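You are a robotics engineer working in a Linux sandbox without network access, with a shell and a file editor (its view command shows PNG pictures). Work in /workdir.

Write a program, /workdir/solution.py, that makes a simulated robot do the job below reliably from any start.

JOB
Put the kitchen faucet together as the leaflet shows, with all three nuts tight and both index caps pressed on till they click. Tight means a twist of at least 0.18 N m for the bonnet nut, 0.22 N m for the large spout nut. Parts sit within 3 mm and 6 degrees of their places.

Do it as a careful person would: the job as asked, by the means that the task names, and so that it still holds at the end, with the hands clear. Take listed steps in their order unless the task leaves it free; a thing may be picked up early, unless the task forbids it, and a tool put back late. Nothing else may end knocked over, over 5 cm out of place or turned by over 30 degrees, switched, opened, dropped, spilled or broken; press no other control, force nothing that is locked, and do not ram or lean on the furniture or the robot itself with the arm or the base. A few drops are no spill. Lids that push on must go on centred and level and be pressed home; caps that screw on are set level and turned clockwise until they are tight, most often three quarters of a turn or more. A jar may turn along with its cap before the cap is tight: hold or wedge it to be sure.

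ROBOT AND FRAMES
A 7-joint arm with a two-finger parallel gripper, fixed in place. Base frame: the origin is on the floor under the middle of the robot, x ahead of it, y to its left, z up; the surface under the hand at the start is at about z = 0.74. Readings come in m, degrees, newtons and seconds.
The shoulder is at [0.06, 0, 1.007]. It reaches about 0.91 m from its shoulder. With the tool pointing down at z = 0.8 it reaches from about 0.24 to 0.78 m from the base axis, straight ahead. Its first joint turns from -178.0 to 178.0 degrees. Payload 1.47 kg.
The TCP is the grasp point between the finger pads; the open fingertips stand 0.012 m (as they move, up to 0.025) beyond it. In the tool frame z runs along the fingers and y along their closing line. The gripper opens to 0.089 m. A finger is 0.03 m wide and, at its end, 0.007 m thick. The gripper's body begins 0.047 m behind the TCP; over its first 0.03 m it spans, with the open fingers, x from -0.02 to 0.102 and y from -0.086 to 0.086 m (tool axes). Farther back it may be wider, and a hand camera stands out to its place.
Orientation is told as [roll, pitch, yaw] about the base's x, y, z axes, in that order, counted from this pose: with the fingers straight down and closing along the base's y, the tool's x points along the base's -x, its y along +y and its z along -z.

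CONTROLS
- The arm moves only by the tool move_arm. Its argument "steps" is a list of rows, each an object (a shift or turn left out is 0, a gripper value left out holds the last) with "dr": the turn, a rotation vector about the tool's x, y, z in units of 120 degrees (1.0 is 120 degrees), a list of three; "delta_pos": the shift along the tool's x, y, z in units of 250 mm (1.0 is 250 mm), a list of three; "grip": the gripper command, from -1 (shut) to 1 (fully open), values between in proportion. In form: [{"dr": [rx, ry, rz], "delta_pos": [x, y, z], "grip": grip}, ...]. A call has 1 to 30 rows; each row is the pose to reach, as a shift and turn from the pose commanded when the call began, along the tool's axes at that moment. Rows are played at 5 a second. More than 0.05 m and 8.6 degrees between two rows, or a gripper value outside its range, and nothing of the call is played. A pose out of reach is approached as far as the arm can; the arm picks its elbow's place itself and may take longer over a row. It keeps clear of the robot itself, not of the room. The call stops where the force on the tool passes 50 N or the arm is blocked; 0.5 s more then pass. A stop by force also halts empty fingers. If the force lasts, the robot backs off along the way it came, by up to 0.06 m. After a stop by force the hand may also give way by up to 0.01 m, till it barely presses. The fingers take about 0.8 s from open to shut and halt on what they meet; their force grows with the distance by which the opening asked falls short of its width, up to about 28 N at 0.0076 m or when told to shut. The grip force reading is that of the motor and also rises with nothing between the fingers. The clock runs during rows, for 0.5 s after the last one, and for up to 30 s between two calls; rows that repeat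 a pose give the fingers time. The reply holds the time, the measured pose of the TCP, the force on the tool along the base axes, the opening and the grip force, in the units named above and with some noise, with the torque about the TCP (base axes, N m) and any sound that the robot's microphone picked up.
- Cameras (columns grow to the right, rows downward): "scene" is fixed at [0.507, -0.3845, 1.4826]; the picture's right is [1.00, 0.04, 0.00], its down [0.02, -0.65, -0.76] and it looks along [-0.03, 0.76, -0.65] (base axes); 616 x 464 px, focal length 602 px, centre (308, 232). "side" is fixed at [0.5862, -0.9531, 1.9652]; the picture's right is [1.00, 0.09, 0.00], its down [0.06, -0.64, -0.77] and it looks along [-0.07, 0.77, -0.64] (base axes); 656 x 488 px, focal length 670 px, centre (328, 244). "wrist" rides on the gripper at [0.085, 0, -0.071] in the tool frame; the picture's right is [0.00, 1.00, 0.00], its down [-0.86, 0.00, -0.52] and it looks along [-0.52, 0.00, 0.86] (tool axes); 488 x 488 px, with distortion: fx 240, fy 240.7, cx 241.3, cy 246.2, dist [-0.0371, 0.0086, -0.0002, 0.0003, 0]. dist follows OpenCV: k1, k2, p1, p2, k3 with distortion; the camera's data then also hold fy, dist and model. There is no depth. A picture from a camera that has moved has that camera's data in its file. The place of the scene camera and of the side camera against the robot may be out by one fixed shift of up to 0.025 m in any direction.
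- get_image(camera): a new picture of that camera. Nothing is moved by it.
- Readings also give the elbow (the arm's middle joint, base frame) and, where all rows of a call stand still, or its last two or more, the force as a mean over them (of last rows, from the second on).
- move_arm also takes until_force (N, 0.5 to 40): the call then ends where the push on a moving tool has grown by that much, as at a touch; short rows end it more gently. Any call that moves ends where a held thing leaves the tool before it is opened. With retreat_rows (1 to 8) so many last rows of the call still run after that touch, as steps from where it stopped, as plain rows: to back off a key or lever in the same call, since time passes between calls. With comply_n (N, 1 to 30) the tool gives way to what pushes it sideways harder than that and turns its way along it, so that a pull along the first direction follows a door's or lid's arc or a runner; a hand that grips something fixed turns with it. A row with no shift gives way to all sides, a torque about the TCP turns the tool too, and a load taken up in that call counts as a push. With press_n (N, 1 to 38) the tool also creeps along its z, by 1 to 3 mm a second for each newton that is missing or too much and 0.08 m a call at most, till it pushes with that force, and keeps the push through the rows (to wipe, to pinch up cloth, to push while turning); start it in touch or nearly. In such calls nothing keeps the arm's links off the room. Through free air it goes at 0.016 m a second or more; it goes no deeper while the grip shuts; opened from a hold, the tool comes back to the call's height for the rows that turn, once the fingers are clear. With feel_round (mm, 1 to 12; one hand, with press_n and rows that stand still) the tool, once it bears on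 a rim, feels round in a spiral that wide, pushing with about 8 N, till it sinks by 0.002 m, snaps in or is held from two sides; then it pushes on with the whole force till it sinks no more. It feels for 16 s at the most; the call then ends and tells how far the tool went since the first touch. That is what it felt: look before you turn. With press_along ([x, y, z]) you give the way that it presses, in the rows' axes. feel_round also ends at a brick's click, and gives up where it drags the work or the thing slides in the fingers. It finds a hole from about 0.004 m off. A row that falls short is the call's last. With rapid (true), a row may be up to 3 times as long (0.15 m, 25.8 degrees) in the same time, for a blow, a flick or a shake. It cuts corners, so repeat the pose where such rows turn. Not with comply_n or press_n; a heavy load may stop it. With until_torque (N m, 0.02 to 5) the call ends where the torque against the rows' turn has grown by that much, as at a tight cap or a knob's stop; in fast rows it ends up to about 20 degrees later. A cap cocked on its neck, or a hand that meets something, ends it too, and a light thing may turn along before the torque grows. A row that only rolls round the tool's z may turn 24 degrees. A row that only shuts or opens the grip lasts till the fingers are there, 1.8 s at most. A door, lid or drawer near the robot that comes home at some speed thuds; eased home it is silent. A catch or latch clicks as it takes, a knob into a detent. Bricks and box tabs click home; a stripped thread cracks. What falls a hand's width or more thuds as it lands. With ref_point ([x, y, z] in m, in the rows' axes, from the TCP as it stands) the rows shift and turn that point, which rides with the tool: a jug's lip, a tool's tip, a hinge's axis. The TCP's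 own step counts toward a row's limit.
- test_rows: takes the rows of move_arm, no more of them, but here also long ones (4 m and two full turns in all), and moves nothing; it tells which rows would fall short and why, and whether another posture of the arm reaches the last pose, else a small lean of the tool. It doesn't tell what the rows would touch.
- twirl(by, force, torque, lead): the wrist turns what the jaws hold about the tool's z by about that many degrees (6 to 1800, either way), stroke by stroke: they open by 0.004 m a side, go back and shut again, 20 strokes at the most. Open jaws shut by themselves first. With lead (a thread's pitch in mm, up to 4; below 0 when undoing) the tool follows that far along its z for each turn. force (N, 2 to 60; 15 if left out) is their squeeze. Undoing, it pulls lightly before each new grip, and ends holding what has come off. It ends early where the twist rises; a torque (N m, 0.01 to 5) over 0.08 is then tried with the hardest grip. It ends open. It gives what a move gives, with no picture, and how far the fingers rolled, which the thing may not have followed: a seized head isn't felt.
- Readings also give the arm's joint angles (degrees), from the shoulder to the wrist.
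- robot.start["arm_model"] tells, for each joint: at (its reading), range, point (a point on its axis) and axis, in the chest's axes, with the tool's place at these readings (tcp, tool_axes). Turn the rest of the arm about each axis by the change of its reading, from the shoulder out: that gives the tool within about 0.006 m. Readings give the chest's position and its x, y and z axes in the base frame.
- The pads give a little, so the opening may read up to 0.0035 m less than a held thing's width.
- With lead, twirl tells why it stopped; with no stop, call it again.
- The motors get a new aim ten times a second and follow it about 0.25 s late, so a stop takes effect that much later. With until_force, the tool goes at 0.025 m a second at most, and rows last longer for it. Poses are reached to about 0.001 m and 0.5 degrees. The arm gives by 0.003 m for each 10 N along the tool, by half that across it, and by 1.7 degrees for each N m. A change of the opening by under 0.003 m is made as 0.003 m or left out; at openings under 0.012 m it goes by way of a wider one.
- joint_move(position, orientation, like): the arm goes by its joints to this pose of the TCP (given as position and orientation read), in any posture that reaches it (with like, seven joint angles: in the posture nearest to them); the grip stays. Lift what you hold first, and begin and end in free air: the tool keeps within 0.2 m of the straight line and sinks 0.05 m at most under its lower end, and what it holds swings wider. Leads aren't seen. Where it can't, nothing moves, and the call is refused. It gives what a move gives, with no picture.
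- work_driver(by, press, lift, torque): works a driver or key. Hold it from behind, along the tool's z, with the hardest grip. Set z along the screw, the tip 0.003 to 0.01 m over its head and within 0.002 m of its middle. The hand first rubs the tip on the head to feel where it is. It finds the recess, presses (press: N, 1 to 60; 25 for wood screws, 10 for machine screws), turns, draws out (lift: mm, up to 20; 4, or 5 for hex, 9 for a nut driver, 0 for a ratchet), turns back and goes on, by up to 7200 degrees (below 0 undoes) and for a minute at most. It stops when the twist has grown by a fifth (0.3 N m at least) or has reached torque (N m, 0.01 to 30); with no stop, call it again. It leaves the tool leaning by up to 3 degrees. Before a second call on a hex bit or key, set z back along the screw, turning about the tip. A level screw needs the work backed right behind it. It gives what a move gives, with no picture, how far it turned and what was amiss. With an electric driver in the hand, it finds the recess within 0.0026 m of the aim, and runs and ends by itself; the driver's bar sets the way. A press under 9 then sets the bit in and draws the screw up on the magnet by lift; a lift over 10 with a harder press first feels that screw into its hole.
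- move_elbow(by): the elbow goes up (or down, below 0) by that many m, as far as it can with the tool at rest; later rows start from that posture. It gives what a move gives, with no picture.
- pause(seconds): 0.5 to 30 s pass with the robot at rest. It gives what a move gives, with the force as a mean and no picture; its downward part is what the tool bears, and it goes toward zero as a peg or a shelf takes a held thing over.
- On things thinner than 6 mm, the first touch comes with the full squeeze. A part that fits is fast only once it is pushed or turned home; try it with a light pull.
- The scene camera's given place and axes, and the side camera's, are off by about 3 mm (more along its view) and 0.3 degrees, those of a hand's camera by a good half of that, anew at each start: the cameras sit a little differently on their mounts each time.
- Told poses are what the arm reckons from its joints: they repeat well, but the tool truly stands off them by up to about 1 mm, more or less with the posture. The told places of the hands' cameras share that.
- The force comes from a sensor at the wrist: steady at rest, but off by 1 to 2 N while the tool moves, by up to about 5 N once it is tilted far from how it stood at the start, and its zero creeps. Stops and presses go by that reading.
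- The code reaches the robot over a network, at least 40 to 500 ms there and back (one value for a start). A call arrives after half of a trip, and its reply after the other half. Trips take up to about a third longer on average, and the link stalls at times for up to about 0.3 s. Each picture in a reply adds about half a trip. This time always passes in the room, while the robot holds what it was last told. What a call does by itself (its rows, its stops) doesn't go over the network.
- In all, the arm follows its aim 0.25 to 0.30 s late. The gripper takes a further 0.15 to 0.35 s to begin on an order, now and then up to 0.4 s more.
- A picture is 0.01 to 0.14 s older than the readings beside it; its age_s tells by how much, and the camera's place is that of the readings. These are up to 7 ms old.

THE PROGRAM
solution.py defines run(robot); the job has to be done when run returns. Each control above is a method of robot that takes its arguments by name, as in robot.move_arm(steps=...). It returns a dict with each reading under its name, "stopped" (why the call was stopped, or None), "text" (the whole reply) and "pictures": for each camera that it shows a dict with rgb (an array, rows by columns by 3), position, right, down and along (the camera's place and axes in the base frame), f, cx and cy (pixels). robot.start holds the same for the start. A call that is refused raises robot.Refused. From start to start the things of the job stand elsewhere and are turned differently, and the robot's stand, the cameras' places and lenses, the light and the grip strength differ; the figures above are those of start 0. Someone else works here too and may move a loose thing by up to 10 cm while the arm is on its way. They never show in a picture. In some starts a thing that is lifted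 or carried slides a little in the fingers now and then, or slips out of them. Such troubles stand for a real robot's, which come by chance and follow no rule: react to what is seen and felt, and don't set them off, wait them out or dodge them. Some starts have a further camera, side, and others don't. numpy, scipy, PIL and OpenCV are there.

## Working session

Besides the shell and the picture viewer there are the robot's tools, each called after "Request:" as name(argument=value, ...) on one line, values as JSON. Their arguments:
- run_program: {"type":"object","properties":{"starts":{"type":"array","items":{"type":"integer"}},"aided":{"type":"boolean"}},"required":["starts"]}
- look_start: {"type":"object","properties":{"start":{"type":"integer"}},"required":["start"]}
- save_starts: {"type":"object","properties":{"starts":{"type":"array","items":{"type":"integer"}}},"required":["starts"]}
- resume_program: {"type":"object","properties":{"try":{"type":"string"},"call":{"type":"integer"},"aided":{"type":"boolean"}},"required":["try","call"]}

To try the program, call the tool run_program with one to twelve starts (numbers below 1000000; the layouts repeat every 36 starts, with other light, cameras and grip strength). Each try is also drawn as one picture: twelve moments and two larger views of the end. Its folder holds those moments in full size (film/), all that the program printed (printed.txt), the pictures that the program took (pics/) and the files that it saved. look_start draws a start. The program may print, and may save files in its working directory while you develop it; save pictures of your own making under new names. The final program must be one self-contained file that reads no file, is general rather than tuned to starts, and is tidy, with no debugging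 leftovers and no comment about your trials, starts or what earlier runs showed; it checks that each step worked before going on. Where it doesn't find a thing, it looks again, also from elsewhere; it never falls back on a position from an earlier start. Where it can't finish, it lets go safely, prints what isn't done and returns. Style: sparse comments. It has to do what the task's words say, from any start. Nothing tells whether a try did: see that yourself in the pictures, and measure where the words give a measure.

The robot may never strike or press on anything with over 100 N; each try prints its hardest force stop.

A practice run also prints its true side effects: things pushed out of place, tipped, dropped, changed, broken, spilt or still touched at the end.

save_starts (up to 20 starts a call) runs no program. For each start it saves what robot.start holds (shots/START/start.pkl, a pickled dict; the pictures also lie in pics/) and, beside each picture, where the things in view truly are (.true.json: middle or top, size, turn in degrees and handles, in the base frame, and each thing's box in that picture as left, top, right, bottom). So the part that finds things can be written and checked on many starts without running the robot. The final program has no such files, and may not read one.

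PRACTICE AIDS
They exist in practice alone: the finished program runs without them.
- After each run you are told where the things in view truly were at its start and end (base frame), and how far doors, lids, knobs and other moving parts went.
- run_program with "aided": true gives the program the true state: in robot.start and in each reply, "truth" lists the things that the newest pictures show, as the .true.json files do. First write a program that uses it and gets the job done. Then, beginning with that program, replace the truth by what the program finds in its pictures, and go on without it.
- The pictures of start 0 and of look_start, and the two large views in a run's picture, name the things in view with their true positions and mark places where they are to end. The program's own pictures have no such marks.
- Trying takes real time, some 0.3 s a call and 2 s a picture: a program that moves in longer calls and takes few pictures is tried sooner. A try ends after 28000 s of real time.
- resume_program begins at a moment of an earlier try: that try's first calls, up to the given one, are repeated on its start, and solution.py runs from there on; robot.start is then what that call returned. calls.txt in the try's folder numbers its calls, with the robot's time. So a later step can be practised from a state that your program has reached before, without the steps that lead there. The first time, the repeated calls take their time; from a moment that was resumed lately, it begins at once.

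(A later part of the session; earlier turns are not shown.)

```bash
cd /workdir && cat src/h_job.py
```

```text
# ---------------------------------------------------------------- the job

SIGHT = unit(np.array([-0.3, 0, 0.95]))
DABS = np.r_[ring(0, 0, 1), ring(0.0012, 0, 6), ring(0.0022, 0, 9)]
NUT_TRAVEL, TIGHT, SURELY_TIGHT = 0.005, 0.28, 0.4


class Job:
    def __init__(self, robot):
        self.robot, self.arm = robot, Arm(robot)
        self.rng = np.random.default_rng(0)
        self.mount, self.bench = Frame(np.zeros(3)), None
        self.held, self.in_hand, self.least_width = None, None, 0.0
        self.todo, self.misses = list(STEPS), 0

    @property
    def plan(self):
        return Planner(self.bench)

    # ------------------------------------------------------------ moving

    def space(self, floor, width=None):
        """Room for the hand and its load; while a tall thing's place is unknown, only the air above everything."""
        width = self.arm.width if width is None else width
        if self.bench is None or self.bench.spout.frame is None:
            return Space([], width, floor=SHOULDER[2] + 0.012)
        return self.plan.space(width, [self.held], load_of(self.held.shape, self.in_hand) if self.held else None, floor)

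    def withdraw(self, height=CRUISE):
        """Draws the hand up till it and its load are that high over the table."""
        space, pose = self.space(-1), self.arm.pose
        rise = self.bench.level + height - space.lowest(pose)
        if rise > 0.005:
            ends = [moved(pose, UP * rise), way_out(space, pose, rise)[1]]
            self.arm.glide(tool_at(ends[int(space.least(pose, ends[0]) < space.clearance(pose)[0] - 0.002)]), 0.03)

    def travel(self, goal):
        if self.bench:
            self.withdraw()
        self.arm.raise_elbow()
        self.check_hold()
        path = self.space(CRUISE - 0.012).route(self.arm.pose, goal, self.rng)
        try:
            self.arm.follow(path, 0.5 if self.held else 1)
        finally:
            self.check_hold()

    def stand_tall(self):
        """Rises over everything and takes a posture with the elbow up and the camera outward."""
        self.arm.glide(self.arm.tool.shifted(UP * max(1.13 - self.arm.tool.p[2], 0)), 0.04)
        radial = heading(self.arm.tool.p - SHOULDER)
        self.arm.unwind(pose_of(SHOULDER + spin(UP, radial) @ [0.4, 0, 0.13], radial, 0))

    def open_to(self, width):
        """Sets the fingers if there is room for that here."""
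        if abs(self.arm.width - width) > 0.003 and self.space(-1, width).clearance(self.arm.pose, 0)[0] > 0.005:
            self.arm.grip(width)

    # ------------------------------------------------------------ looking

    def view(self):
        view = View(self.arm.picture(), self.arm.tool, self.arm.width)
        view.correct(self.mount)
        return view

    def look(self, target, distance, swing=0, tilt=10):
        """Takes a picture of the target from the free pose nearest to the one asked."""
        radial, poses, costs = heading(target - SHOULDER), [], []
        for s, t, farther in itertools.product(range(-120, 121, 15), range(0, 51, 10), (1, 1.15, 1.3, 1.6, 2)):
            poses.append(pose_of(target - hand_axes(radial + s, t) @ (SIGHT * distance * farther + EYE), radial + s, t))
            costs.append(abs(s - swing) / 60 + abs(t - tilt) / 30 + 3 * farther)
        return self.view_from(np.array(poses), costs)

    def peer(self, target, side):
        """Takes a close, slanting picture of the target with the camera toward that azimuth, as far as there is room."""
        wanted, poses, rays = spin(UP, side) @ [0.62, 0, 0.78], [], []
        for azimuth, tilt, off, distance in itertools.product(range(0, 360, 15), range(0, 61, 10), (10, 24, 38), (0.17, 0.2, 0.24, 0.3, 0.38)):
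            axes = hand_axes(azimuth, tilt)
            rays.append(axes @ spin([0, 1, 0], -off) @ UP * -distance)
            poses.append(pose_of(target + rays[-1] - axes @ EYE, azimuth, tilt))
        poses, rays = np.array(poses), np.array(rays)
        sights = target + np.linspace(0.08, 1, 24)[:, None, None] * rays
        hidden = np.min([solid.distance(sights).min(0) for solid in self.bench.tall_solids()], axis=0) < 0.008
        costs = 3 * np.linalg.norm(unit(rays) - wanted, axis=1) + 12 * np.linalg.norm(rays, axis=1) + 0.3 * strain(poses) + 3 * hidden
        return [self.bench.unhidden(view) for view in self.view_from(poses, costs)]

    def view_from(self, poses, costs):
        costs = np.where(self.space(CRUISE).clearance(poses, 3) > 0.02, costs, np.inf)
        if not np.isfinite(costs.min()):
            return []
        self.travel(poses[costs.argmin()])
        return [self.view()]

    def deck_guesses(self, level):
        """Where the base may be: first by the fixed cameras, then by looking round with the hand."""
        pictures = self.robot.start['pictures']
        views = [View(pictures[name]) for name in ('scene', 'side') if name in pictures]
        guesses = sorted((guess for view in views for guess in brass_triples(view, level)[:2]), key=lambda guess: -guess[0])
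        yield from (frame for _, frame in guesses)
        for radial in (30, -10, 70, -50, 110):
            for view in self.look(np.r_[(spin(UP, radial) @ [0.6, 0, 0])[:2], level], 0.4):
                yield from (frame for _, frame in brass_triples(view, level)[:2])

    def find_deck(self):
        for guess, swing in zip(self.deck_guesses(0.74 + DECK.height), itertools.cycle((0, 40, -40))):
            if not 0.3 < np.linalg.norm(guess.p - SHOULDER) < 0.95:
                continue
            if guess.R[:, 1] @ (guess.p - SHOULDER) < 0:
                guess = guess @ Frame([0, 0, 0], spin(UP, 180))
            views = self.look(guess.p, 0.36, swing)
            turns = [guess @ Frame([0, 0, z], spin(UP, yaw)) for yaw in range(-5, 6) for z in (-0.012, 0, 0.012)]
            deck = refine(BASE, search(BASE, turns, views, 0.054, 0.002), views, freedoms(0.01, 0.01, 0.01, yaw=3))
            if agreement(BASE, deck, views)[0] > 0.53:
                return deck, views
        raise Failed('the faucet base was not found')

    def overview(self, deck, shift=0.0):
        stations = [(-0.28, -0.12, 0, 10), (-0.3, 0.06, 0, 20), (-0.16, 0.02, -70, 20), (0, -0.13, 0, 10),
                    (0.28, -0.12, 0, 10), (0.3, 0.07, 0, 25), (0.16, 0.02, 70, 20)]
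        return [view for x, y, swing, tilt in stations
                for view in self.look(deck.out([x + shift, y + shift, -DECK.height]), 0.4, swing, tilt)]

    def study_table(self):
        self.stand_tall()
        deck, views = self.find_deck()
        for shift in (0.0, 0.05, -0.05):
            views += self.overview(deck, shift)
            deck, self.mount = calibrate(deck, views, self.mount)
            bench = Bench(deck, views)
            if bench.find_fixtures(views) and bench.find_spout(views):
                break
        else:
            raise Failed('the leaflet, the blocks or the spout were not found')
        self.bench = bench
        close = [view for x, swing, tilt in ((0.05, 90, 0), (0.05, 0, 0), (-0.05, 0, 0), (-0.05, -90, 0), (0, -60, 40))
                 for view in self.look(deck.out([x, 0, 0]), 0.19, swing, tilt)]
        bench.fixtures[DECK], self.mount = calibrate(deck, views + close, self.mount)
        self.list_parts(views + close)

    def inspect(self, shapes, point):
        """Looks closely from several sides at what rests near a point; None if it is none of the shapes."""
        def best_of(views):
            return max((self.bench.close_reading(shape, point, views) for shape in shapes), key=lambda part: part.score)

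        self.open_to(OPEN)
        radial = heading(point - SHOULDER)
        views = self.peer(point, radial - 55) + self.peer(point, radial + 55)
        best = best_of(views)
        if best.lying and best.score > 0.2:
            best = best_of(views + self.peer(point, heading(best.frame.axis)) + self.peer(point, heading(-best.frame.axis)))
        best.inspected = True
        return best if best.score > 0.28 else None

    def list_parts(self, views):
        bench = self.bench
        for guess in bench.find_parts(views)[:8]:
            alike = [shape for shape in dict.fromkeys(bench.missing()) if shape.hue == guess.shape.hue]
            if alike and bench.has_room(guess):
                part = self.inspect(alike, guess.spot) or guess.score > 0.45 and guess
                if part and part.shape in alike and bench.has_room(part):
                    bench.parts.append(part)

    def survey(self, shift=0.0):
        """Looks over the whole table again."""
        self.withdraw(0.16)
        self.open_to(OPEN)
        views = self.overview(self.bench.deck, shift)
        known = self.bench.fixtures
        self.bench.find_fixtures(views)
        self.bench.fixtures = {**known, **self.bench.fixtures}
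        if self.bench.spout.frame is None:
            self.bench.find_spout(views)
        self.list_parts(views)

    def spot_again(self, part):
        """Refits a part to a new picture; raises if it has been moved, or another part has come near it."""
        bench = self.bench
        views = [bench.unhidden(self.view())]
        if not bench.shows(part, views):
            return
        turns = range(-15, 16, 15) if part.shape.hexagon else [0]
        best = bench.reading(part.shape, [part.frame.turned(spin(UP, yaw), part.frame.p) for yaw in turns], views, 0.0072)
        if best.score < 0.18:
            raise Failed(f'the {part.shape.name} is not where it was')
        part.frame = best.frame
        loose = [other for other in bench.parts if other.loose]
        for colour, spot in bench.spots(views, 0.45):
            known = any(np.linalg.norm((spot - other.frame.p)[:2]) < other.shape.radius + 0.022 for other in loose)
            shapes = dict.fromkeys(other.shape for other in loose if other.shape.hue == colour)
            if shapes and not known and np.linalg.norm(spot - part.spot) < 0.08:
                if bench.best_reading(shapes, spot, views, [UPRIGHT]).score > 0.6:
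                    raise Failed('a part has been moved')

    def still_there(self, part):
        """Checks from close by that the part lies where the hand is going, and refines its place."""
        views = [self.bench.unhidden(self.view())]
        if self.bench.shows(part, views):
            best = self.bench.reading(part.shape, [part.frame], views, 0)
            if np.linalg.norm(best.frame.p - part.frame.p) > 0.006 or best.score < 0.14:
                raise Failed(f'the {part.shape.name} is not under the fingers')
            part.frame = best.frame

    # ------------------------------------------------------------ handling

    def pick(self, part, port):
        """Takes a loose part and returns the grasp."""
        arm = self.arm
        if not part.inspected and (part.way != UPRIGHT or part.shape in self.bench.fallen):
            seen = self.inspect([part.shape], part.spot)
            if seen is None:
                raise Failed(f'the {part.shape.name} is not where it was')
            part.frame = seen.frame
        part.inspected = False
        for attempt in range(4):
            grasp = self.plan.grasp(part, port)
            if grasp is None:
                raise Failed(f'the {part.shape.name} cannot be gripped where it lies')
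            near = np.linalg.norm(grasp.above[:3] - arm.tool.p) < 0.012 and np.abs(grasp.above - arm.pose)[3:].max() < 12
            if attempt and near:
                break
            self.open_to(grasp.opening)
            self.travel(grasp.above)
            if attempt < 3:
                self.spot_again(part)
        if abs(arm.width - grasp.opening) > 0.002:
            arm.grip(grasp.opening)
        arm.glide(tool_at(grasp.above))
        top = part.frame.p[2] + part.shape.drop(part.frame.R * [[1], [-1], [-1]])
        clear = (top + 0.012 - self.space(-1).lowest(grasp.pose)) / (grasp.above - grasp.pose)[2]
        arm.glide(tool_at(grasp.pose + (grasp.above - grasp.pose) * min(clear, 0.9)), until_force=6)
        if not arm.stopped:
            self.still_there(part)
            arm.glide(tool_at(grasp.pose), until_force=5)
        if arm.stopped and np.linalg.norm(arm.tool.p - grasp.pose[:3]) > 0.003:
            self.bench.blocked.append(grasp.pose)
            raise Failed(f'the fingers met something on the way to the {part.shape.name}')
        if not arm.stopped:
            arm.glide(tool_at(grasp.pose))
        self.still_there(part)
        self.take(part, grasp.closed)
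        arm.glide(tool_at(grasp.above))
        self.check_hold()
        return grasp

    def take(self, part, width):
        arm, opening = self.arm, self.arm.width
        arm.grip(0)
        least, most = width - 0.0035, width + 0.003
        if part.shape is not SPOUT and part.shape.hexagon:
            least, most = 2 * part.shape.radii[0] - 0.0035, 2 * part.shape.radius + 0.002
        if not least < arm.width < most:
            arm.grip(opening)
            raise Failed(f'the {part.shape.name} was not gripped properly')
        self.held, self.in_hand, self.least_width = part, gripped(arm.tool, part.frame), least - 0.001

    def lose(self, part, how):
        """Notes that a part may now lie anywhere, any way up."""
        self.held, part.frame, part.port = None, None, None
        self.bench.fallen.add(part.shape)
        raise Failed(f'the {part.shape.name} {how}')

    def check_hold(self):
        arm, part = self.arm, self.held
        if part and (arm.width < self.least_width or 'left the tool' in (arm.stopped or '')):
            arm.rest()
            arm.rest()
            if arm.width < 0.003:
                self.lose(part, 'slipped out of the fingers')
            if arm.width < self.least_width:
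                self.least_width = 0.003
                raise Failed(f'the {part.shape.name} has shifted in the fingers')

    def load_has_slid(self):
        """Looks whether the load has slid or swung between the pads, and if so notes how it is held now."""
        shape, views, tool = self.held.shape, [self.view()], self.arm.tool
        frame, pads = tool @ self.in_hand, tool.out([0, 0, tip_reach(self.arm.width) - 0.012])
        slides = np.arange(0, 0.03 if shape is SPOUT else 0.016, 0.001)
        trials = [frame.turned(spin(tool.R[:, 1], swing), pads).shifted(-UP * slide) for swing in range(-15, 16, 3) for slide in slides]
        best = max(trials, key=lambda trial: agreement(shape, trial, views)[0])
        play = np.c_[tool.R.T[:2] * 0.0007, np.zeros((2, 3))]
        before, after = (agreement(shape, refine(shape, trial, views, play, (2, 1.5)), views)[0] for trial in (frame, best))
        if after > before + 0.2:
            self.in_hand = tool.inverse() @ best
        return after > before + 0.2

    def release(self, slack):
        """Lets go without load."""
        arm = self.arm
        if arm.force[2] > 3:
            arm.press(1, 8, comply_n=1)
        self.held.frame, self.held = arm.tool @ self.in_hand, None
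        arm.grip(arm.width + slack)

    def set_down(self, final_slant):
        """Rests the held part on a clear bit of the table, at the slant asked if the hand can do that."""
        arm, shape = self.arm, self.held.shape
        slants = final_slant, 0, shape.side_lean, -shape.side_lean
        place = next(filter(None, (self.plan.resting_place(self.held, self.in_hand, each) for each in slants)), None)
        if place is None:
            raise Failed(f'there is no room to set the {shape.name} down')
        self.travel(moved(place[0], UP * CRUISE))
        arm.glide(tool_at(moved(place[0], UP * 0.02)), until_force=6)
        arm.glide(tool_at(moved(place[0], UP * -0.004)), until_force=2.5)
        self.release(0.024)
        self.withdraw()

    def hover(self, find_seat, height):
        """Brings the load over its place; returns the tool's frame for when it is seated."""
        for _ in range(3):
            seat = find_seat()
            self.travel(moved(seat, UP * height))
            if not self.load_has_slid():
                return tool_at(seat)
        raise Failed(f'the {self.held.shape.name} keeps sliding in the fingers')

    def insert(self, port):
        """Seats the held part on its port and lets go."""
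        part, fit = self.held, FITS[self.held.shape]

        def find_seat():
            place = self.plan.port_pose(part, self.in_hand, port)
            if place is None:
                raise Failed(f'the {part.shape.name} cannot be brought to its port')
            return place[0]

        travel = fit.entry - fit.seat
        self.sink(self.hover(find_seat, travel + 0.015), travel, fit.push)
        if part.shape.hexagon:
            self.arm.press(fit.push, 8, comply_n=1.5)
        self.release(0.016)
        part.port, part.frame = port, self.plan.seated(part.shape, port, self.arm.pose[3] + 90).frame
        self.withdraw(DECK.height + max(fit.entry, fit.seat + part.shape.height) + 0.014)

    def sink(self, seat, travel, push):
        """Lowers the tool to a frame, feeling for the hole if the load bears on a rim."""
        arm = self.arm

        def short():
            self.check_hold()
            if np.linalg.norm((arm.tool.p - seat.p)[:2]) > 0.008:
                raise Failed(f'the {self.held.shape.name} slid off its place')
            return arm.tool.p[2] - seat.p[2]

        for spiral in (3, 5):
            # The bushing would tip in the fingers if dragged over the rim, so it first dabs for the hole.
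            for aside in DABS if self.held.shape is BUSHING else DABS[:1]:
                arm.glide(seat.shifted(aside + UP * (travel + 0.004)), until_force=6)
                arm.glide(seat.shifted(aside - UP * 0.002), until_force=2.5)
                if short() < travel - 0.003:
                    break
            if short() > travel - 0.003 and aside.any():
                arm.glide(seat.shifted(UP * (travel + 0.004)), until_force=6)
                arm.glide(seat, until_force=2.5)
            before, caught = np.inf, False
            while 0.002 < short() < before - 0.0015:
                before = short()
                arm.press(push, feel_round=spiral)
                caught = bool(arm.stopped)
                if short() > 0.002 and (caught or short() < travel - 0.002):
                    arm.press(push, 20, comply_n=1.5)
            # A load that has slid down in the fingers bottoms out early.
            if short() < (min(0.012, 0.6 * travel) if caught else 0.003):
                return
            arm.glide(arm.tool.shifted(UP * (travel + 0.012 - short())), 0.005, comply_n=1.5)
        raise Failed(f'the {self.held.shape.name} did not go into its place')

    def press_home(self, part):
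        """Presses on the part's top with the fingertips and checks its height, and a cap's click."""
        arm, fit = self.arm, FITS[part.shape]
        pose = self.plan.over_port(part.port, fit.seat + part.shape.height, fit.probe, range(0, 360, 15),
                                   lambda tilt: (-0.0145 * (tilt > 0), 0))
        self.withdraw(DECK.height + fit.entry + part.shape.height + 0.005 if fit is CAP_FIT else CRUISE)
        arm.grip(fit.probe)
        self.travel(moved(pose, UP * 0.03))
        arm.glide(tool_at(moved(pose, UP * 0.008)), until_force=6)
        arm.glide(tool_at(moved(pose, UP * -0.004)), until_force=3)
        for force in (16, 26, 38, 46):
            if force < 40:
                arm.press(force, 14, comply_n=2)
            else:
                arm.glide(arm.tool.shifted(UP * -0.0025), 0.0005)
            proud = arm.tool.p[2] - pose[2]
            caught = fit is not CAP_FIT or any('snap' in sound or 'click' in sound for sound in arm.sounds)
            if proud < -0.003 or proud < 0.001 and force >= fit.push and caught:
                break
        arm.glide(tool_at(moved(pose, UP * 0.035)))
        if proud < -0.003:
            self.lose(part, 'is not on its port')
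        if proud > 0.002 or not caught:
            raise Failed(f'the {part.shape.name} is not home')

    def twist(self, centre, rest):
        """The steady torque that the hand bears about an upright axis, counted from a reading at rest."""
        readings = []
        for _ in range(4):
            self.arm.rest()
            readings.append((self.arm.torque + np.cross(self.arm.tool.p - centre, self.arm.force - rest[0]))[2] - rest[1])
        return np.mean(readings)

    def pull_tight(self, centre, rest):
        """Turns on by small steps while the twist builds up; returns whether the nut is tight."""
        arm, width, twists = self.arm, self.arm.width, []
        for _ in range(14):
            arm.play([arm.tool.turned(spin(UP, -2), centre)] * 2)
            twists.append(self.twist(centre, rest))
            steady = np.mean(twists[-2:])
            if len(twists) >= 4 and (steady > SURELY_TIGHT or steady < 0.08 or arm.width > width + 0.001):
                break
        arm.play([arm.tool.turned(spin(UP, 0.5), centre)])
        return np.convolve(twists, [0.5, 0.5]).max() > TIGHT

    def tighten(self, part):
        """Screws a nut down in strokes of one flat, until it bears the twist."""
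        arm, fit, centre = self.arm, FITS[part.shape], self.bench.port(part.port)
        opening = fit.width + 0.02
        pose = self.plan.over_port(part.port, fit.seat - NUT_TRAVEL + fit.hold + 0.002, opening, part.frame.yaw + np.arange(30, 390, 60),
                                   lambda tilt: pad_spot((tilt, fit.hold - 0.002)), 90)
        start = tool_at(pose).shifted(-tool_at(pose).axis * (tip_reach(fit.width) - tip_reach(opening)))
        arm.grip(opening)
        self.travel(moved(pose, UP * 0.06))
        arm.glide(start, until_force=6)
        if arm.stopped:
            raise Failed(f'the fingers met the {part.shape.name}')
        arm.glide(start)
        arm.rest()
        rest, begin = (arm.force, arm.torque[2]), 0.0
        for _ in range(36):
            arm.grip(0)
            if not fit.width - 0.004 < arm.width < 2 * part.shape.radius + 0.002:
                arm.grip(opening)
                self.lose(part, 'is not on its port')
            on_flats = arm.width < fit.width + 0.0025
            if on_flats:
                arm.turn(centre, 60 - begin, until_torque=0.15)
            tight = on_flats and bool(arm.stopped) and self.pull_tight(centre, rest)
            reached = np.degrees(Rotation.from_matrix(start.R @ arm.tool.R.T).as_rotvec()[2])
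            part.turned += reached - begin
            part.frame = part.frame.turned(spin(UP, begin - reached), centre)
            arm.grip(opening)
            if tight:
                break
            begin = (reached + 20 * (not on_flats) + 4) % 60 - 4
            arm.turn(centre, begin - reached)
            arm.glide(start.turned(spin(UP, -begin), centre))
        else:
            raise Failed(f'the {part.shape.name} does not get tight')
        part.frame = part.frame.shifted(-UP * NUT_TRAVEL)
        self.withdraw(DECK.height + 0.066)
        if part.turned < 360:
            raise Failed(f'the {part.shape.name} jammed')

    # ------------------------------------------------------------ the spout

    def see_spout(self, spout):
        self.open_to(0.05)
        target = spout.frame.out([0, -0.03, 0.08])
        views = self.look(target, 0.26, -50, 45) + self.look(target, 0.26, 50, 45)
        fits = [refine(SPOUT, spout.frame @ Frame([0, 0, 0], spin(UP, yaw)), views, freedoms(0.0005, 0.0005, 0.002, 1, 1, 5), (6, 4, 3, 2))
                for yaw in (0, -5, 5, -10, 10, -20, 20)]
        spout.frame = max(fits, key=lambda frame: agreement(SPOUT, frame, views)[0])
        if agreement(SPOUT, spout.frame, views)[0] < 0.36:
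            self.lose(spout, 'is not where it was')

    def take_spout(self, spout, seated):
        arm, grip = self.arm, spout.frame @ self.plan.spout_hold(spout, seated)
        self.travel(pose_near(grip.shifted(-0.075 * grip.axis)))
        arm.grip(0.05)
        arm.glide(grip, until_force=6)
        if arm.stopped:
            raise Failed('the fingers met the spout')
        arm.glide(grip)
        self.take(spout, 0.02)

    def leave_spout(self, seat, port):
        """Pushes the held spout down into a hole and lets go; it then sags toward its nozzle."""
        arm, spout = self.arm, self.held
        if spout.port:
            arm.glide(seat @ self.in_hand.inverse(), comply_n=2)
        else:
            self.sink(self.hover(lambda: pose_near(seat @ self.in_hand.inverse()), SPOUT.foot + 0.02), SPOUT.foot, 12)
        arm.press(16, 12, comply_n=1.5)
        self.release(0.03)
        spout.port, spout.frame = port, seat @ Frame([0, 0, 0], spin([1, 0, 0], 2.5))
        arm.glide(arm.tool.shifted(-0.075 * arm.tool.axis))

    def fit_spout(self):
        """Moves the spout from its stand to the middle port and turns it till it points to the front."""
        spout, seated = self.bench.spout, Frame(self.bench.port('middle') + UP * SPOUT_SEAT, self.bench.deck.R)
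        if spout.frame is None:
            raise Failed('the spout was not found')
        for _ in range(4):
            self.see_spout(spout)
            if np.linalg.norm((spout.frame.p - seated.p) / [3, 3, 5]) < 0.001 and abs(wrap(spout.frame.yaw - seated.yaw)) < 2.5:
                return
            self.take_spout(spout, seated)
            if not spout.port:
                self.arm.glide(self.arm.tool.shifted(spout.frame.axis * (SPOUT.foot + 0.012)), 0.005, comply_n=1)
                self.check_hold()
                self.load_has_slid()
            self.leave_spout(seated, 'middle')
        raise Failed('the spout does not sit straight')

    # ------------------------------------------------------------ the steps

    def clear_ways(self):
        """Moves out any part that the growing faucet would shut in."""
        for shift in (0.04, -0.04):
            if self.bench.missing():
                self.survey(shift)
        for part in [part for part in self.bench.parts if part.loose]:
            if self.plan.gets_shut_in(part):
                self.set_down(self.pick(part, None).final_slant)

    def fetch(self, shape, port):
        """Brings a part onto its port, turning it upright on the way if need be."""
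        bench = self.bench
        loose = [part for part in bench.parts if part.shape is shape and part.loose]
        if not loose:
            if shape in bench.fallen and self.misses % 3 == 2:
                # It may have dropped right onto its port; the next step feels for it there.
                bench.parts.append(self.plan.seated(shape, port))
                return bench.parts[-1]
            raise Failed(f'the {shape.name} was not found')
        part = min(loose, key=lambda part: np.linalg.norm(part.frame.p - bench.port(port)))
        for _ in range(5):
            final_slant = self.pick(part, port).final_slant
            if final_slant is None:
                self.arm.sounds.clear()
                self.insert(port)
                return part
            self.set_down(final_slant)
        raise Failed(f'the {shape.name} could not be turned upright')

    def assemble(self, shape, port):
        if shape is SPOUT:
            return self.fit_spout()
        part = next((part for part in self.bench.parts if (part.shape, part.port) == (shape, port)), None) or self.fetch(shape, port)
        if shape.hexagon:
            self.tighten(part)
        else:
            self.press_home(part)

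    def free_hand(self):
        """Puts the spout back in its stand, and anything else on the table."""
        self.arm.rest()
        if self.held and self.held.shape is SPOUT:
            self.leave_spout(Frame(self.bench.fixtures[SPOUT_STAND].p, spin(UP, self.held.frame.yaw)), None)
        elif self.held:
            self.set_down(0)

    def recover(self):
        """Frees the hand and looks at everything anew."""
        arm = self.arm
        if self.bench:
            self.free_hand()
            blind = self.bench.spout.frame is None
            if blind and arm.tool.p[2] < SHOULDER[2]:
                arm.grip(0.05)
                arm.glide(arm.tool.shifted(-0.075 * arm.tool.axis), until_force=8)
            self.withdraw(0.16)
            if blind or self.misses > 1 or arm.joints[5] < 0:
                self.stand_tall()
            self.survey(0.04 * (self.misses % 3 - 1))

    def persist(self, action, tries):
        """Does the action, recovering between tries; returns whether it worked."""
        for self.misses in range(tries):
            try:
                if self.misses:
                    self.recover()
                action()
                return True
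            except Exception as trouble:
                print(f'Trouble: {trouble}.')
        return False

    def leave(self):
        """Ends with the hand empty and clear; a load that can't be put away is lowered till it rests."""
        for step in (self.free_hand, self.lower_load, lambda: self.bench and self.withdraw(0.16), self.stand_tall):
            self.persist(step, 1)

    def lower_load(self):
        if self.held:
            self.arm.glide(self.arm.tool.shifted(UP * (self.bench.level - self.arm.tool.p[2])), until_force=3)
            self.release(0.024)

    def run(self):
        if self.persist(self.study_table, 3):
            self.persist(self.clear_ways, 4)
            while self.todo and self.persist(lambda: self.assemble(*self.todo[0]), 9):
                self.todo.pop(0)
        self.leave()
        if self.todo:
            print('Not done: ' + ', '.join(f'{shape.name} ({port})' for shape, port in self.todo))


def run(robot):
    Job(robot).run()
```

```bash
cd /workdir && cat src/c_vision.py src/f_bench.py
```

```text
# ---------------------------------------------------------------- pictures

class View:
    def __init__(self, picture, tool=None, width=OPEN):
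        self.told = Frame(picture['position'], Rotation.from_matrix(
            np.c_[picture['right'], picture['down'], picture['along']]).as_matrix())
        self.camera = self.told
        self.focal = np.array([picture['f'], picture.get('fy', picture['f'])])
        self.centre = np.array([picture['cx'], picture['cy']])
        self.lens = picture.get('dist', np.zeros(5))
        self.image = cv2.GaussianBlur(picture['rgb'].astype('f4'), (0, 0), 0.7)
        self.slope = np.stack([cv2.Sobel(self.image, -1, 1, 0), cv2.Sobel(self.image, -1, 0, 1)], -1) / 8
        self.clear = np.zeros(self.image.shape[:2], np.uint8)
        self.clear[4:-4, 4:-4] = 1
        if tool is not None:
            self.hide_hand(tool, width)

    def hide_hand(self, tool, width):
        self.clear[404:] = 0
        sections = [(0.0155, 0.008, 0), (0.0155, 0.014, 0.016), (0.019, 0.028, 0.045), (0.019, 0.048, 0.08)]
        for side in (1, -1):
            corners = np.array([[x * half, side * (width / 2 + y), tip_reach(width) - back]
                                for half, thick, back in sections for x in (1, -1) for y in (-0.0008, thick)])
            self.hide(tool.out(corners))

    def hide(self, points):
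        points = points[self.camera.into(points)[:, 2] > 0.01]
        if len(points) > 2:
            cv2.fillConvexPoly(self.clear, cv2.convexHull(self.pixels(points).clip(-3000, 3000).astype('i4')), 0)

    def correct(self, mount):
        self.camera = self.told @ mount

    def pixels(self, points):
        q = self.camera.into(points)
        depth = np.maximum(q[..., 2], 1e-3)
        x, y = q[..., 0] / depth, q[..., 1] / depth
        r = np.minimum(x * x + y * y, 3.0)
        k1, k2, p1, p2, k3 = self.lens
        gain = 1 + r * (k1 + r * (k2 + r * k3))
        return np.stack([x * gain + 2 * p1 * x * y + p2 * (r + 2 * x * x),
                         y * gain + p1 * (r + 2 * y * y) + 2 * p2 * x * y], -1) * self.focal + self.centre

    def at(self, layer, pixels):
        columns = np.rint(pixels[..., 0]).clip(0, layer.shape[1] - 1).astype(int)
        rows = np.rint(pixels[..., 1]).clip(0, layer.shape[0] - 1).astype(int)
        return layer[rows, columns]

    def sees(self, points):
        return self.at(self.clear, self.pixels(points)) > 0

    def edges(self, shape, frame):
        """The shape's visible edge points: own coordinates, pixels, normals and lengths in the picture."""
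        edges = shape.outline(frame.into(self.camera.p))
        edges = edges[self.sees(frame.out(edges[:, :3]))]
        pixels = self.pixels(frame.out(edges[:, :3]))
        steps = (self.pixels(frame.out(edges[:, :3] + edges[:, 3:] / 10)) - pixels) * 10
        lengths = np.linalg.norm(steps, axis=1) + 1e-9
        return edges[:, :3], pixels, steps[:, ::-1] * [1, -1] / lengths[:, None], lengths

    def edginess(self, pixels, normals):
        slope = self.at(self.slope, pixels)
        across = slope[..., 0] * normals[:, :1] + slope[..., 1] * normals[:, 1:]
        along = slope[..., 1] * normals[:, :1] - slope[..., 0] * normals[:, 1:]
        return np.tanh(np.maximum(np.linalg.norm(across, axis=-1) - np.linalg.norm(along, axis=-1), 0) / 15)

    def snap(self, pixels, normals, reach):
        """Where the nearest strong edge crosses each normal, and how much to trust it."""
        offsets = np.arange(-reach - 0.5, reach + 0.6, 0.25)
        grid = (pixels[:, None] + normals[:, None] * offsets[:, None]).astype('f4')
        profile = cv2.remap(self.image, grid[..., 0], grid[..., 1], cv2.INTER_LINEAR)
        change, offsets = np.linalg.norm(profile[:, 4:] - profile[:, :-4], axis=2), offsets[2:-2]
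        best = (np.sqrt(change) * np.exp(-0.3 * (offsets / reach) ** 2)).argmax(1)
        peak = change[np.arange(len(best)), best]
        mass = np.maximum(change - 0.7 * peak[:, None], 0) * (np.abs(offsets - offsets[best, None]) < 1.3)
        found = pixels + normals * ((mass @ offsets) / (mass.sum(1) + 1e-9))[:, None]
        return found, np.clip((peak - 5) / 20, 0, 1)


def nudged(frame, step):
    return Frame(frame.p + step[:3], Rotation.from_rotvec(step[3:]).as_matrix() @ frame.R)


def edge_misfit(shape, frame, views, reach):
    """Matches the outline to the pictures; the result gives the misses for any nearby frame."""
    matches = []
    for view in views:
        points, pixels, normals, lengths = view.edges(shape, frame)
        if len(points):
            found, trust = view.snap(pixels, normals, reach)
            matches.append((view, points, found, normals * (trust * np.sqrt(np.minimum(lengths / 2, 1)))[:, None]))
    return lambda trial: np.concatenate([[]] + [((view.pixels(trial.out(points)) - found) * normals).sum(1)
                                                for view, points, found, normals in matches])


def refine(shape, frame, views, freedom, reaches=(3, 2, 1.5)):
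    """Fits the outline; freedom holds the shifts and turns allowed, each row of its likely size."""
    freedom, total = np.array(freedom), np.zeros(len(freedom))
    start = frame
    for reach in reaches:
        misfit = edge_misfit(shape, frame, views, reach)
        misses = misfit(frame)
        slopes = np.array([misfit(nudged(frame, row / 100)) - misses for row in freedom]).T * 100
        step = np.zeros(len(freedom))
        for _ in range(4):
            weights = 1 / (1 + ((misses + slopes @ step) / (0.3 * reach)) ** 2)
            normal = slopes.T @ (slopes * weights[:, None]) + np.eye(len(freedom))
            step = -np.linalg.solve(normal, slopes.T @ (misses * weights) + total)
        total += step
        frame = nudged(start, total @ freedom)
    return frame


def agreement(shape, frame, views, shifts=np.zeros((1, 3))):
    """The share of the outline that lies on edges in the pictures, for each shift of the shape."""
    found, whole = np.zeros(len(shifts)), 1e-9
    for view in views:
        points, pixels, normals, lengths = view.edges(shape, frame)
        if len(points) > 8:
            middle = frame.out(points.mean(0))
            moves = view.pixels(middle + shifts) - view.pixels(middle)
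            found += view.edginess(pixels + moves[:, None], normals) @ lengths
            whole += lengths.sum()
    return found / whole


def support(shape, frame, views):
    """The length of the edges in the pictures that the outline meets exactly, none counted twice."""
    total = 0.0
    for view in views:
        _, pixels, normals, lengths = view.edges(shape, frame)
        if len(pixels):
            found = view.snap(pixels, normals, 3)[0]
            met = lengths * np.exp(-((found - pixels) ** 2).sum(1) / 0.8)
            crowding = np.exp(-((found[:, None] - found) ** 2).sum(2) / 2.25) @ met / 2.66
            total += view.edginess(found, normals) @ (met / np.maximum(crowding, 1))
    return total


def hollowness(shape, frame, views):
    """Above 0 if a blind hole in a part's lower end shows as a dark spot, below 0 if it should and doesn't."""
    total = 0.0
    for view in views:
        facing = unit(frame.p - view.camera.p) @ frame.axis
        hole, rim = (frame.out(ring(share * shape.holes[0], -shape.height / 2, 12)) for share in (0.4, 1.6))
        if facing > 0.25 and view.sees(hole).all():
            inner, outer = (np.median(view.at(view.image, view.pixels(points)).sum(1)) + 1 for points in (hole, rim))
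            total += facing * np.clip((0.82 - inner / outer) / 0.15, -1, 1)
    return total if shape.holes[0] and not shape.holes[1] else 0.0


def grid(half, step):
    ticks = np.arange(-half, half + step / 2, step)
    return np.array([(x, y, 0) for y in ticks for x in ticks])


def search(shape, frames, views, half, step):
    """The best of the frames, each slid about on the level."""
    shifts = grid(half, step)
    scores = np.array([agreement(shape, frame, views, shifts) for frame in frames])
    k, j = np.unravel_index(scores.argmax(), scores.shape)
    return frames[k].shifted(shifts[j])


def freedoms(x=0.0, y=0.0, z=0.0, roll=0.0, pitch=0.0, yaw=0.0):
    sizes = np.r_[x, y, z, np.radians([roll, pitch, yaw])]
    return np.diag(sizes)[sizes > 0]


def brass_triples(view, level):
    """Likely places of three brass ports in a row on a grey base, the best first."""
    log = np.log(cv2.GaussianBlur(view.image, (0, 0), 0.7) + 8)
    redness, yellowness = log[..., 0] - log[..., 1], log[..., 1] - log[..., 2]
    step = 0.004
    ticks = np.arange(-1, 1, step)
    x, y = np.meshgrid(ticks, ticks)

    def from_above(layer, z):
        pixels = view.pixels(np.stack([x, y, np.full_like(x, z)], -1)).astype('f4')
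        return cv2.GaussianBlur(cv2.remap(layer, pixels[..., 0], pixels[..., 1], cv2.INTER_LINEAR), (0, 0), 1.5)

    def sample(layer, points):
        return map_coordinates(layer, np.moveaxis((points[..., ::-1] + 1) / step, -1, 0), order=1)

    brass = from_above(np.clip(yellowness - 2 * np.maximum(redness - 0.3, 0), 0, 1.2), level - 0.015)
    brass -= cv2.GaussianBlur(brass, (0, 0), 7)
    grey = from_above(np.clip(0.6 - np.hypot(redness, yellowness), 0, 1), level - 0.038)
    yaws = np.arange(0, 180, 2)
    along = spin(UP, yaws)[:, None, :2, 0]
    triples = []
    for row, column in np.argwhere((brass == maximum_filter(brass, 7)) & (brass > 0.08)):
        middle = ticks[[column, row]]
        scores = (sample(brass, middle + along * np.c_[[x for x, _, _ in DECK.ports.values()]]).min(1)
                  * sample(grey, middle + along * np.c_[[-0.06, -0.045, 0.045, 0.06]]).mean(1))
        triples.append((scores.max(), Frame(np.r_[middle, level], spin(UP, yaws[scores.argmax()]))))
    return sorted(triples, key=lambda triple: -triple[0])


def calibrate(deck, views, mount):
    """Fits the ports and the hand camera's seat on its mount together."""
    sizes = np.r_[0.02, 0.02, 0.01, 0.1, [0.002] * 3, [0.004] * 3]
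    start, step = deck, np.r_[np.zeros(4), mount.p, Rotation.from_matrix(mount.R).as_rotvec()] / sizes

    def apply(step):
        change = step * sizes
        seat = nudged(Frame(np.zeros(3)), change[4:])
        for view in views:
            view.correct(seat)
        return nudged(start, np.r_[change[:3], 0, 0, change[3]]), seat

    for reach in (5, 4, 3, 2, 1.5, 1.5):
        misfit = edge_misfit(DECK, apply(step)[0], views, reach)
        step = least_squares(lambda s: np.r_[misfit(apply(s)[0]), s / 2], step, loss='soft_l1',
                             f_scale=0.25 * reach, max_nfev=8).x
    return apply(step)


# ---------------------------------------------------------------- what lies where

UPRIGHT, LYING, INVERTED = WAYS = range(3)


class Part:
    def __init__(self, shape, frame, score=0.0):
        self.shape, self.frame, self.score = shape, frame, score
        self.port, self.turned, self.inspected = None, 0.0, False

    @property
    def loose(self):
        return self.port is None and self.shape is not SPOUT

    @property
    def spot(self):
        return self.frame.out(UP * self.shape.band_level)

    @property
    def way(self):
        return int(np.searchsorted([35, 145], lean(self.frame.axis)))

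    @property
    def lying(self):
        return self.way == LYING

    @property
    def width(self):
        return FITS[self.shape].width * (1.155 if self.lying and self.shape.hexagon else 1)


def rest_frames(shape, tilt, point, level):
    """The frames in which a part can touch a surface at that tilt, with its coloured band over the point."""
    turns = spin(UP, np.arange(0, 360 if tilt % 180 else 60 if shape.hexagon else 1, 15)) @ spin([0, 1, 0], tilt)
    return [Frame(np.r_[point[:2] - R[:2, 2] * shape.band_level, level + shape.drop(R)], R) for R in turns]


class Bench:
    CELL = 0.0025

    def __init__(self, deck, views):
        self.spout = Part(SPOUT, None)
        self.fixtures, self.parts, self.fallen, self.blocked = {DECK: deck}, [self.spout], set(), []
        self.ticks = np.arange(-0.5, 0.5, self.CELL), np.arange(-0.3, 0.28, self.CELL)
        bare = self.cells(0)[30:90:3, 80:320:3].reshape(-1, 3)
        wood = np.log(np.concatenate([view.at(view.image, view.pixels(bare[view.sees(bare)])) for view in views]) + 8)
        self.wood = np.median(wood, axis=0)
        self.wood_tint = np.median(wood[:, :2] - wood[:, 1:], axis=0)

    @property
    def deck(self):
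        return self.fixtures[DECK]

    @property
    def level(self):
        return self.deck.p[2] - DECK.height

    def port(self, name):
        return self.deck.out([DECK.ports[name][0], 0, 0])

    def cells(self, height):
        x, y = np.meshgrid(*self.ticks)
        return self.deck.out(np.stack([x, y, np.full_like(x, height - DECK.height)], -1))

    def solids(self, without=()):
        things = [(shape, frame) for shape, frame in self.fixtures.items()]
        things += [(part.shape, part.frame) for part in self.parts if part not in without and part.frame]
        return [solid for shape, frame in things for solid in shape.solids(frame)]

    def tall_solids(self):
        return self.solids([part for part in self.parts if part.loose])

    def tints(self, pixels):
        """How well pixels match each colour of part, with the table as the white balance."""
        log = np.log(pixels + 8)
        red = log[..., 0] - log[..., 1] - self.wood_tint[0] + 0.28
        yellow = log[..., 1] - log[..., 2] - self.wood_tint[1] + 0.36
        light = log[..., 1] - self.wood[1]
        plain = np.clip((0.46 - np.abs(red + yellow)) / 0.15, 0, 1) * (np.abs(red - yellow) < 0.25)
        return {'red': np.clip((red - yellow - 0.2) / 0.2, 0, 1), 'blue': np.clip((-red - yellow - 0.08) / 0.18, 0, 1),
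                'metal': plain, 'white': plain * np.clip(1 + (light + 0.3) / 0.5, 0, 1),
                'black': np.maximum(plain, light < -1.1) * np.clip(-light / 0.3, 0, 1)}

    def unhidden(self, view):
        """The view without the pixels in which something large may stand before the table."""
        view = copy.copy(view)
        view.clear = view.clear.copy()
        for solid in self.tall_solids():
            view.hide(solid.rims(0.002))
        return view

    def shows(self, part, views):
        """Whether enough of a part is in sight to judge it."""
        return any(view.sees(part.frame.out(part.shape.rims[:, :3])).mean() > 0.45 for view in views)

    def sweep(self, shape, views, height, yaws):
        """Frames at which a flat outline best matches the edges at that height, over the whole table."""
        cells, field, seen = self.cells(height), 0, 0
        for view in views:
            pixels = view.pixels(cells).astype('f4')
            image = cv2.remap(view.image, pixels[..., 0], pixels[..., 1], cv2.INTER_LINEAR)
            slant = ((cv2.Sobel(image, -1, 1, 0) + 1j * cv2.Sobel(image, -1, 0, 1)) ** 2).sum(-1) / 64
            mask = cv2.erode(view.at(self.unhidden(view).clear, pixels), np.ones((3, 3)))
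            field, seen = field + mask * slant / (np.abs(slant) + 150), seen + mask
        field = field / np.maximum(seen, 2)
        layers = [cv2.GaussianBlur(layer.astype('f4'), (0, 0), 0.8) for layer in (field.real, field.imag)]
        edges, found = shape.outline(UP), []
        half = int(np.linalg.norm(edges[:, :2], axis=1).max() / self.CELL) + 2
        for yaw in yaws:
            turn = spin(UP, yaw)
            columns, rows = np.rint(edges[:, :3] @ turn.T / self.CELL + half).astype(int).T[:2]
            kernel = np.zeros((2 * half + 1, 2 * half + 1), complex)
            kernel[rows, columns] = -np.exp(2j * np.radians(heading(edges[:, 3:] @ turn.T)))
            score = sum(cv2.filter2D(layer, -1, weights.astype('f4'), borderType=cv2.BORDER_CONSTANT)
                        for layer, weights in zip(layers, (kernel.real, kernel.imag)))
            cell = np.unravel_index(score.argmax(), score.shape)
            found.append((score[cell], Frame(cells[cell], self.deck.R @ turn)))
        return [frame for _, frame in sorted(found, key=lambda pair: -pair[0])[:4]]

    def find_fixtures(self, views):
        """Finds the leaflet, the two wooden blocks and the spout; returns whether all were there."""
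        self.fixtures = {DECK: self.deck}
        footprint = Block(2 * LEAFLET.half_width, 0.185, 0)
        guesses = {LEAFLET: lambda: [frame @ Frame([0, -0.0925, 0]) for frame in self.sweep(footprint, views, 0, range(-24, 25))],
                   RACK: lambda: self.sweep(RACK, views, 2 * RACK.half[2], range(0, 180, 5)),
                   SPOUT_STAND: lambda: self.sweep(SPOUT_STAND, views, 2 * SPOUT_STAND.half[2], range(0, 180, 5))}
        for shape, guess in guesses.items():
            fits = [refine(shape, frame, views, freedoms(0.005, 0.005, yaw=3), (5, 3, 2)) for frame in guess()]
            best = max(fits, key=lambda frame: agreement(shape, frame, views)[0])
            if agreement(shape, best, views)[0] > 0.5:
                self.fixtures[shape] = best
        return len(self.fixtures) == 4

    def find_spout(self, views):
        """Looks for the spout in its stand and, if it got away, in the middle port; returns whether it was found."""
        holes = [(self.fixtures[SPOUT_STAND].p, None)] + [(self.port('middle') + UP * SPOUT_SEAT, 'middle')] * (SPOUT in self.fallen)
        turns = [(Frame(hole, spin(UP, yaw) @ spin([1, 0, 0], 1.7)), port) for hole, port in holes for yaw in np.arange(0, 360, 2.5)]
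        frame, port = max(turns, key=lambda turn: agreement(SPOUT, turn[0], views)[0])
        frame = refine(SPOUT, frame, views, freedoms(0.0003, 0.0003, 0, 0.3, 0.3, 2))
        if agreement(SPOUT, frame, views)[0] > 0.45:
            self.spout.frame, self.spout.port = frame, port
        return self.spout.frame is not None

    def spots(self, views, least=0.22):
        """Places on the table that have a part's colour in most of the views."""
        layers = [(view, self.tints(view.image)) for view in views]
        spots = []
        for height in (0.008, 0.02, 0.031):
            cells = self.cells(height)
            sums, seen = dict.fromkeys(('red', 'blue', 'metal'), 0), 0
            for view, tints in layers:
                pixels = view.pixels(cells)
                open_ = view.at(view.clear, pixels)
                seen = seen + open_
                for colour in sums:
                    sums[colour] = sums[colour] + open_ * view.at(tints[colour], pixels)
            for colour, total in sums.items():
                share, size = (total / np.maximum(seen, 1)).astype('f4'), 3.6 if colour == 'metal' else 1.8
                peaks = cv2.GaussianBlur(share, (0, 0), size) - cv2.GaussianBlur(share, (0, 0), 12)
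                spots += [(peaks[row, column], colour, cells[row, column])
                          for row, column in np.argwhere((peaks == maximum_filter(peaks, 9)) & (peaks > least))]
        kept, fixed = [], self.solids(self.parts)
        for _, colour, point in sorted(spots, key=lambda spot: -spot[0]):
            bare = all(solid.distance(np.r_[point[:2], self.level + 0.001]) > 0.003 for solid in fixed)
            near = 0.2 < np.linalg.norm((point - SHOULDER)[:2]) < 0.89
            if bare and near and all(np.linalg.norm((point - other)[:2]) > 0.016 or colour != shade for shade, other in kept):
                kept.append((colour, point))
        return kept

    def likeness(self, shape, frame, views):
        """How well both the outline and the colour of a part match, from 0 to 1."""
        matches = [[0.0]]
        for view in views:
            points = frame.out(shape.skin(frame.into(view.camera.p), frame.R[2]))
            matches.append(self.tints(view.at(view.image, view.pixels(points[view.sees(points)])))[shape.colour])
        return agreement(shape, frame, views)[0] * min(np.concatenate(matches).mean() / 0.75, 1)

    def reading(self, shape, frames, views, spread=0.009):
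        """The part as it best matches the pictures near any of the frames, without leaving its surface."""
        frame = search(shape, frames, views, spread, 0.0018)
        turns = shape.hexagon or 5 < lean(frame.axis) < 175
        if turns:
            frame = search(shape, [frame.turned(spin(UP, yaw), frame.p) for yaw in range(-9, 10, 3)], views, 0.002, 0.001)
        frame = refine(shape, frame, views, freedoms(0.004, 0.004, yaw=8 * turns))
        return Part(shape, frame, self.likeness(shape, frame, views))

    def best_reading(self, shapes, point, views, ways=WAYS):
        """The likeliest way for one of the shapes to rest near a point."""
        found = [self.reading(shape, rest_frames(shape, (0, shape.side_lean, 180)[way], point, self.level), views)
                 for shape, way in itertools.product(shapes, ways) if way != INVERTED or shape in self.fallen]
        return max(found, key=lambda part: part.score * (1 if part.way == UPRIGHT else 0.85))

    def close_reading(self, shape, point, views):
        """From close views, also tells which end of a part is which and whether it leans on something."""
        def fit(tilt):
            return self.reading(shape, rest_frames(shape, tilt, point, self.level), views).frame

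        def worth(frame, trust):
            frame = refine(shape, frame, views, freedoms(0.002, 0.002, 0.0015, yaw=3), (2, 1.5))
            return trust * support(shape, frame, views) + 25 * hollowness(shape, frame, views)

        lying = fit(shape.side_lean)
        reversed_ = self.reading(shape, [lying.turned(spin(UP, 180), lying.p)], views, 0.0036).frame
        rivals = [(fit(0), 1.05), (fit(180), 1), (lying, 1), (reversed_, 1)]
        rivals += [(refine(shape, fit(tilt), views, freedoms(0.004, 0.004, 0.003, 6, 6, 6), (4, 3, 2, 1.5)), 0.8)
                   for tilt in (20, 45, 65, 100, 115, 135, 160)]
        frame = max(rivals, key=lambda rival: worth(*rival))[0]
        return Part(shape, frame, self.likeness(shape, frame, views))

    def has_room(self, part):
        return all(np.linalg.norm(part.frame.p - other.frame.p) > 0.8 * (part.shape.radius + other.shape.radius)
                   for other in self.parts if other.loose)

    def missing(self):
        """The kinds of the parts that are neither fitted nor known to lie somewhere."""
        shapes = [shape for shape, _ in STEPS]
        for part in self.parts:
            shapes.remove(part.shape)
        return shapes

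    def find_parts(self, views):
        """Lists the loose parts anew; returns the doubtful readings, the likeliest first."""
        self.parts = [part for part in self.parts if not part.loose]
        views, kinds = [self.unhidden(view) for view in views], self.missing()
        spots = self.spots(views)
        for ways in (UPRIGHT, INVERTED), WAYS:
            readings = []
            for colour, point in spots:
                facing = sorted((view for view in views if view.sees(point)), key=lambda view: np.linalg.norm(view.camera.p - point))
                alike = [shape for shape in dict.fromkeys(kinds) if shape.hue == colour]
                if alike and all(np.linalg.norm((point - part.frame.p)[:2]) > part.shape.radius + 0.006 for part in self.parts if part.loose):
                    readings.append(self.best_reading(alike, point, facing[:3], ways))
            readings.sort(key=lambda part: -part.score)
            for part in readings:
                if part.score > 0.58 and part.shape in self.missing() and self.has_room(part):
                    self.parts.append(part)
            kinds = self.missing()
        return [part for part in readings if part.score > 0.12 and part not in self.parts]
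```

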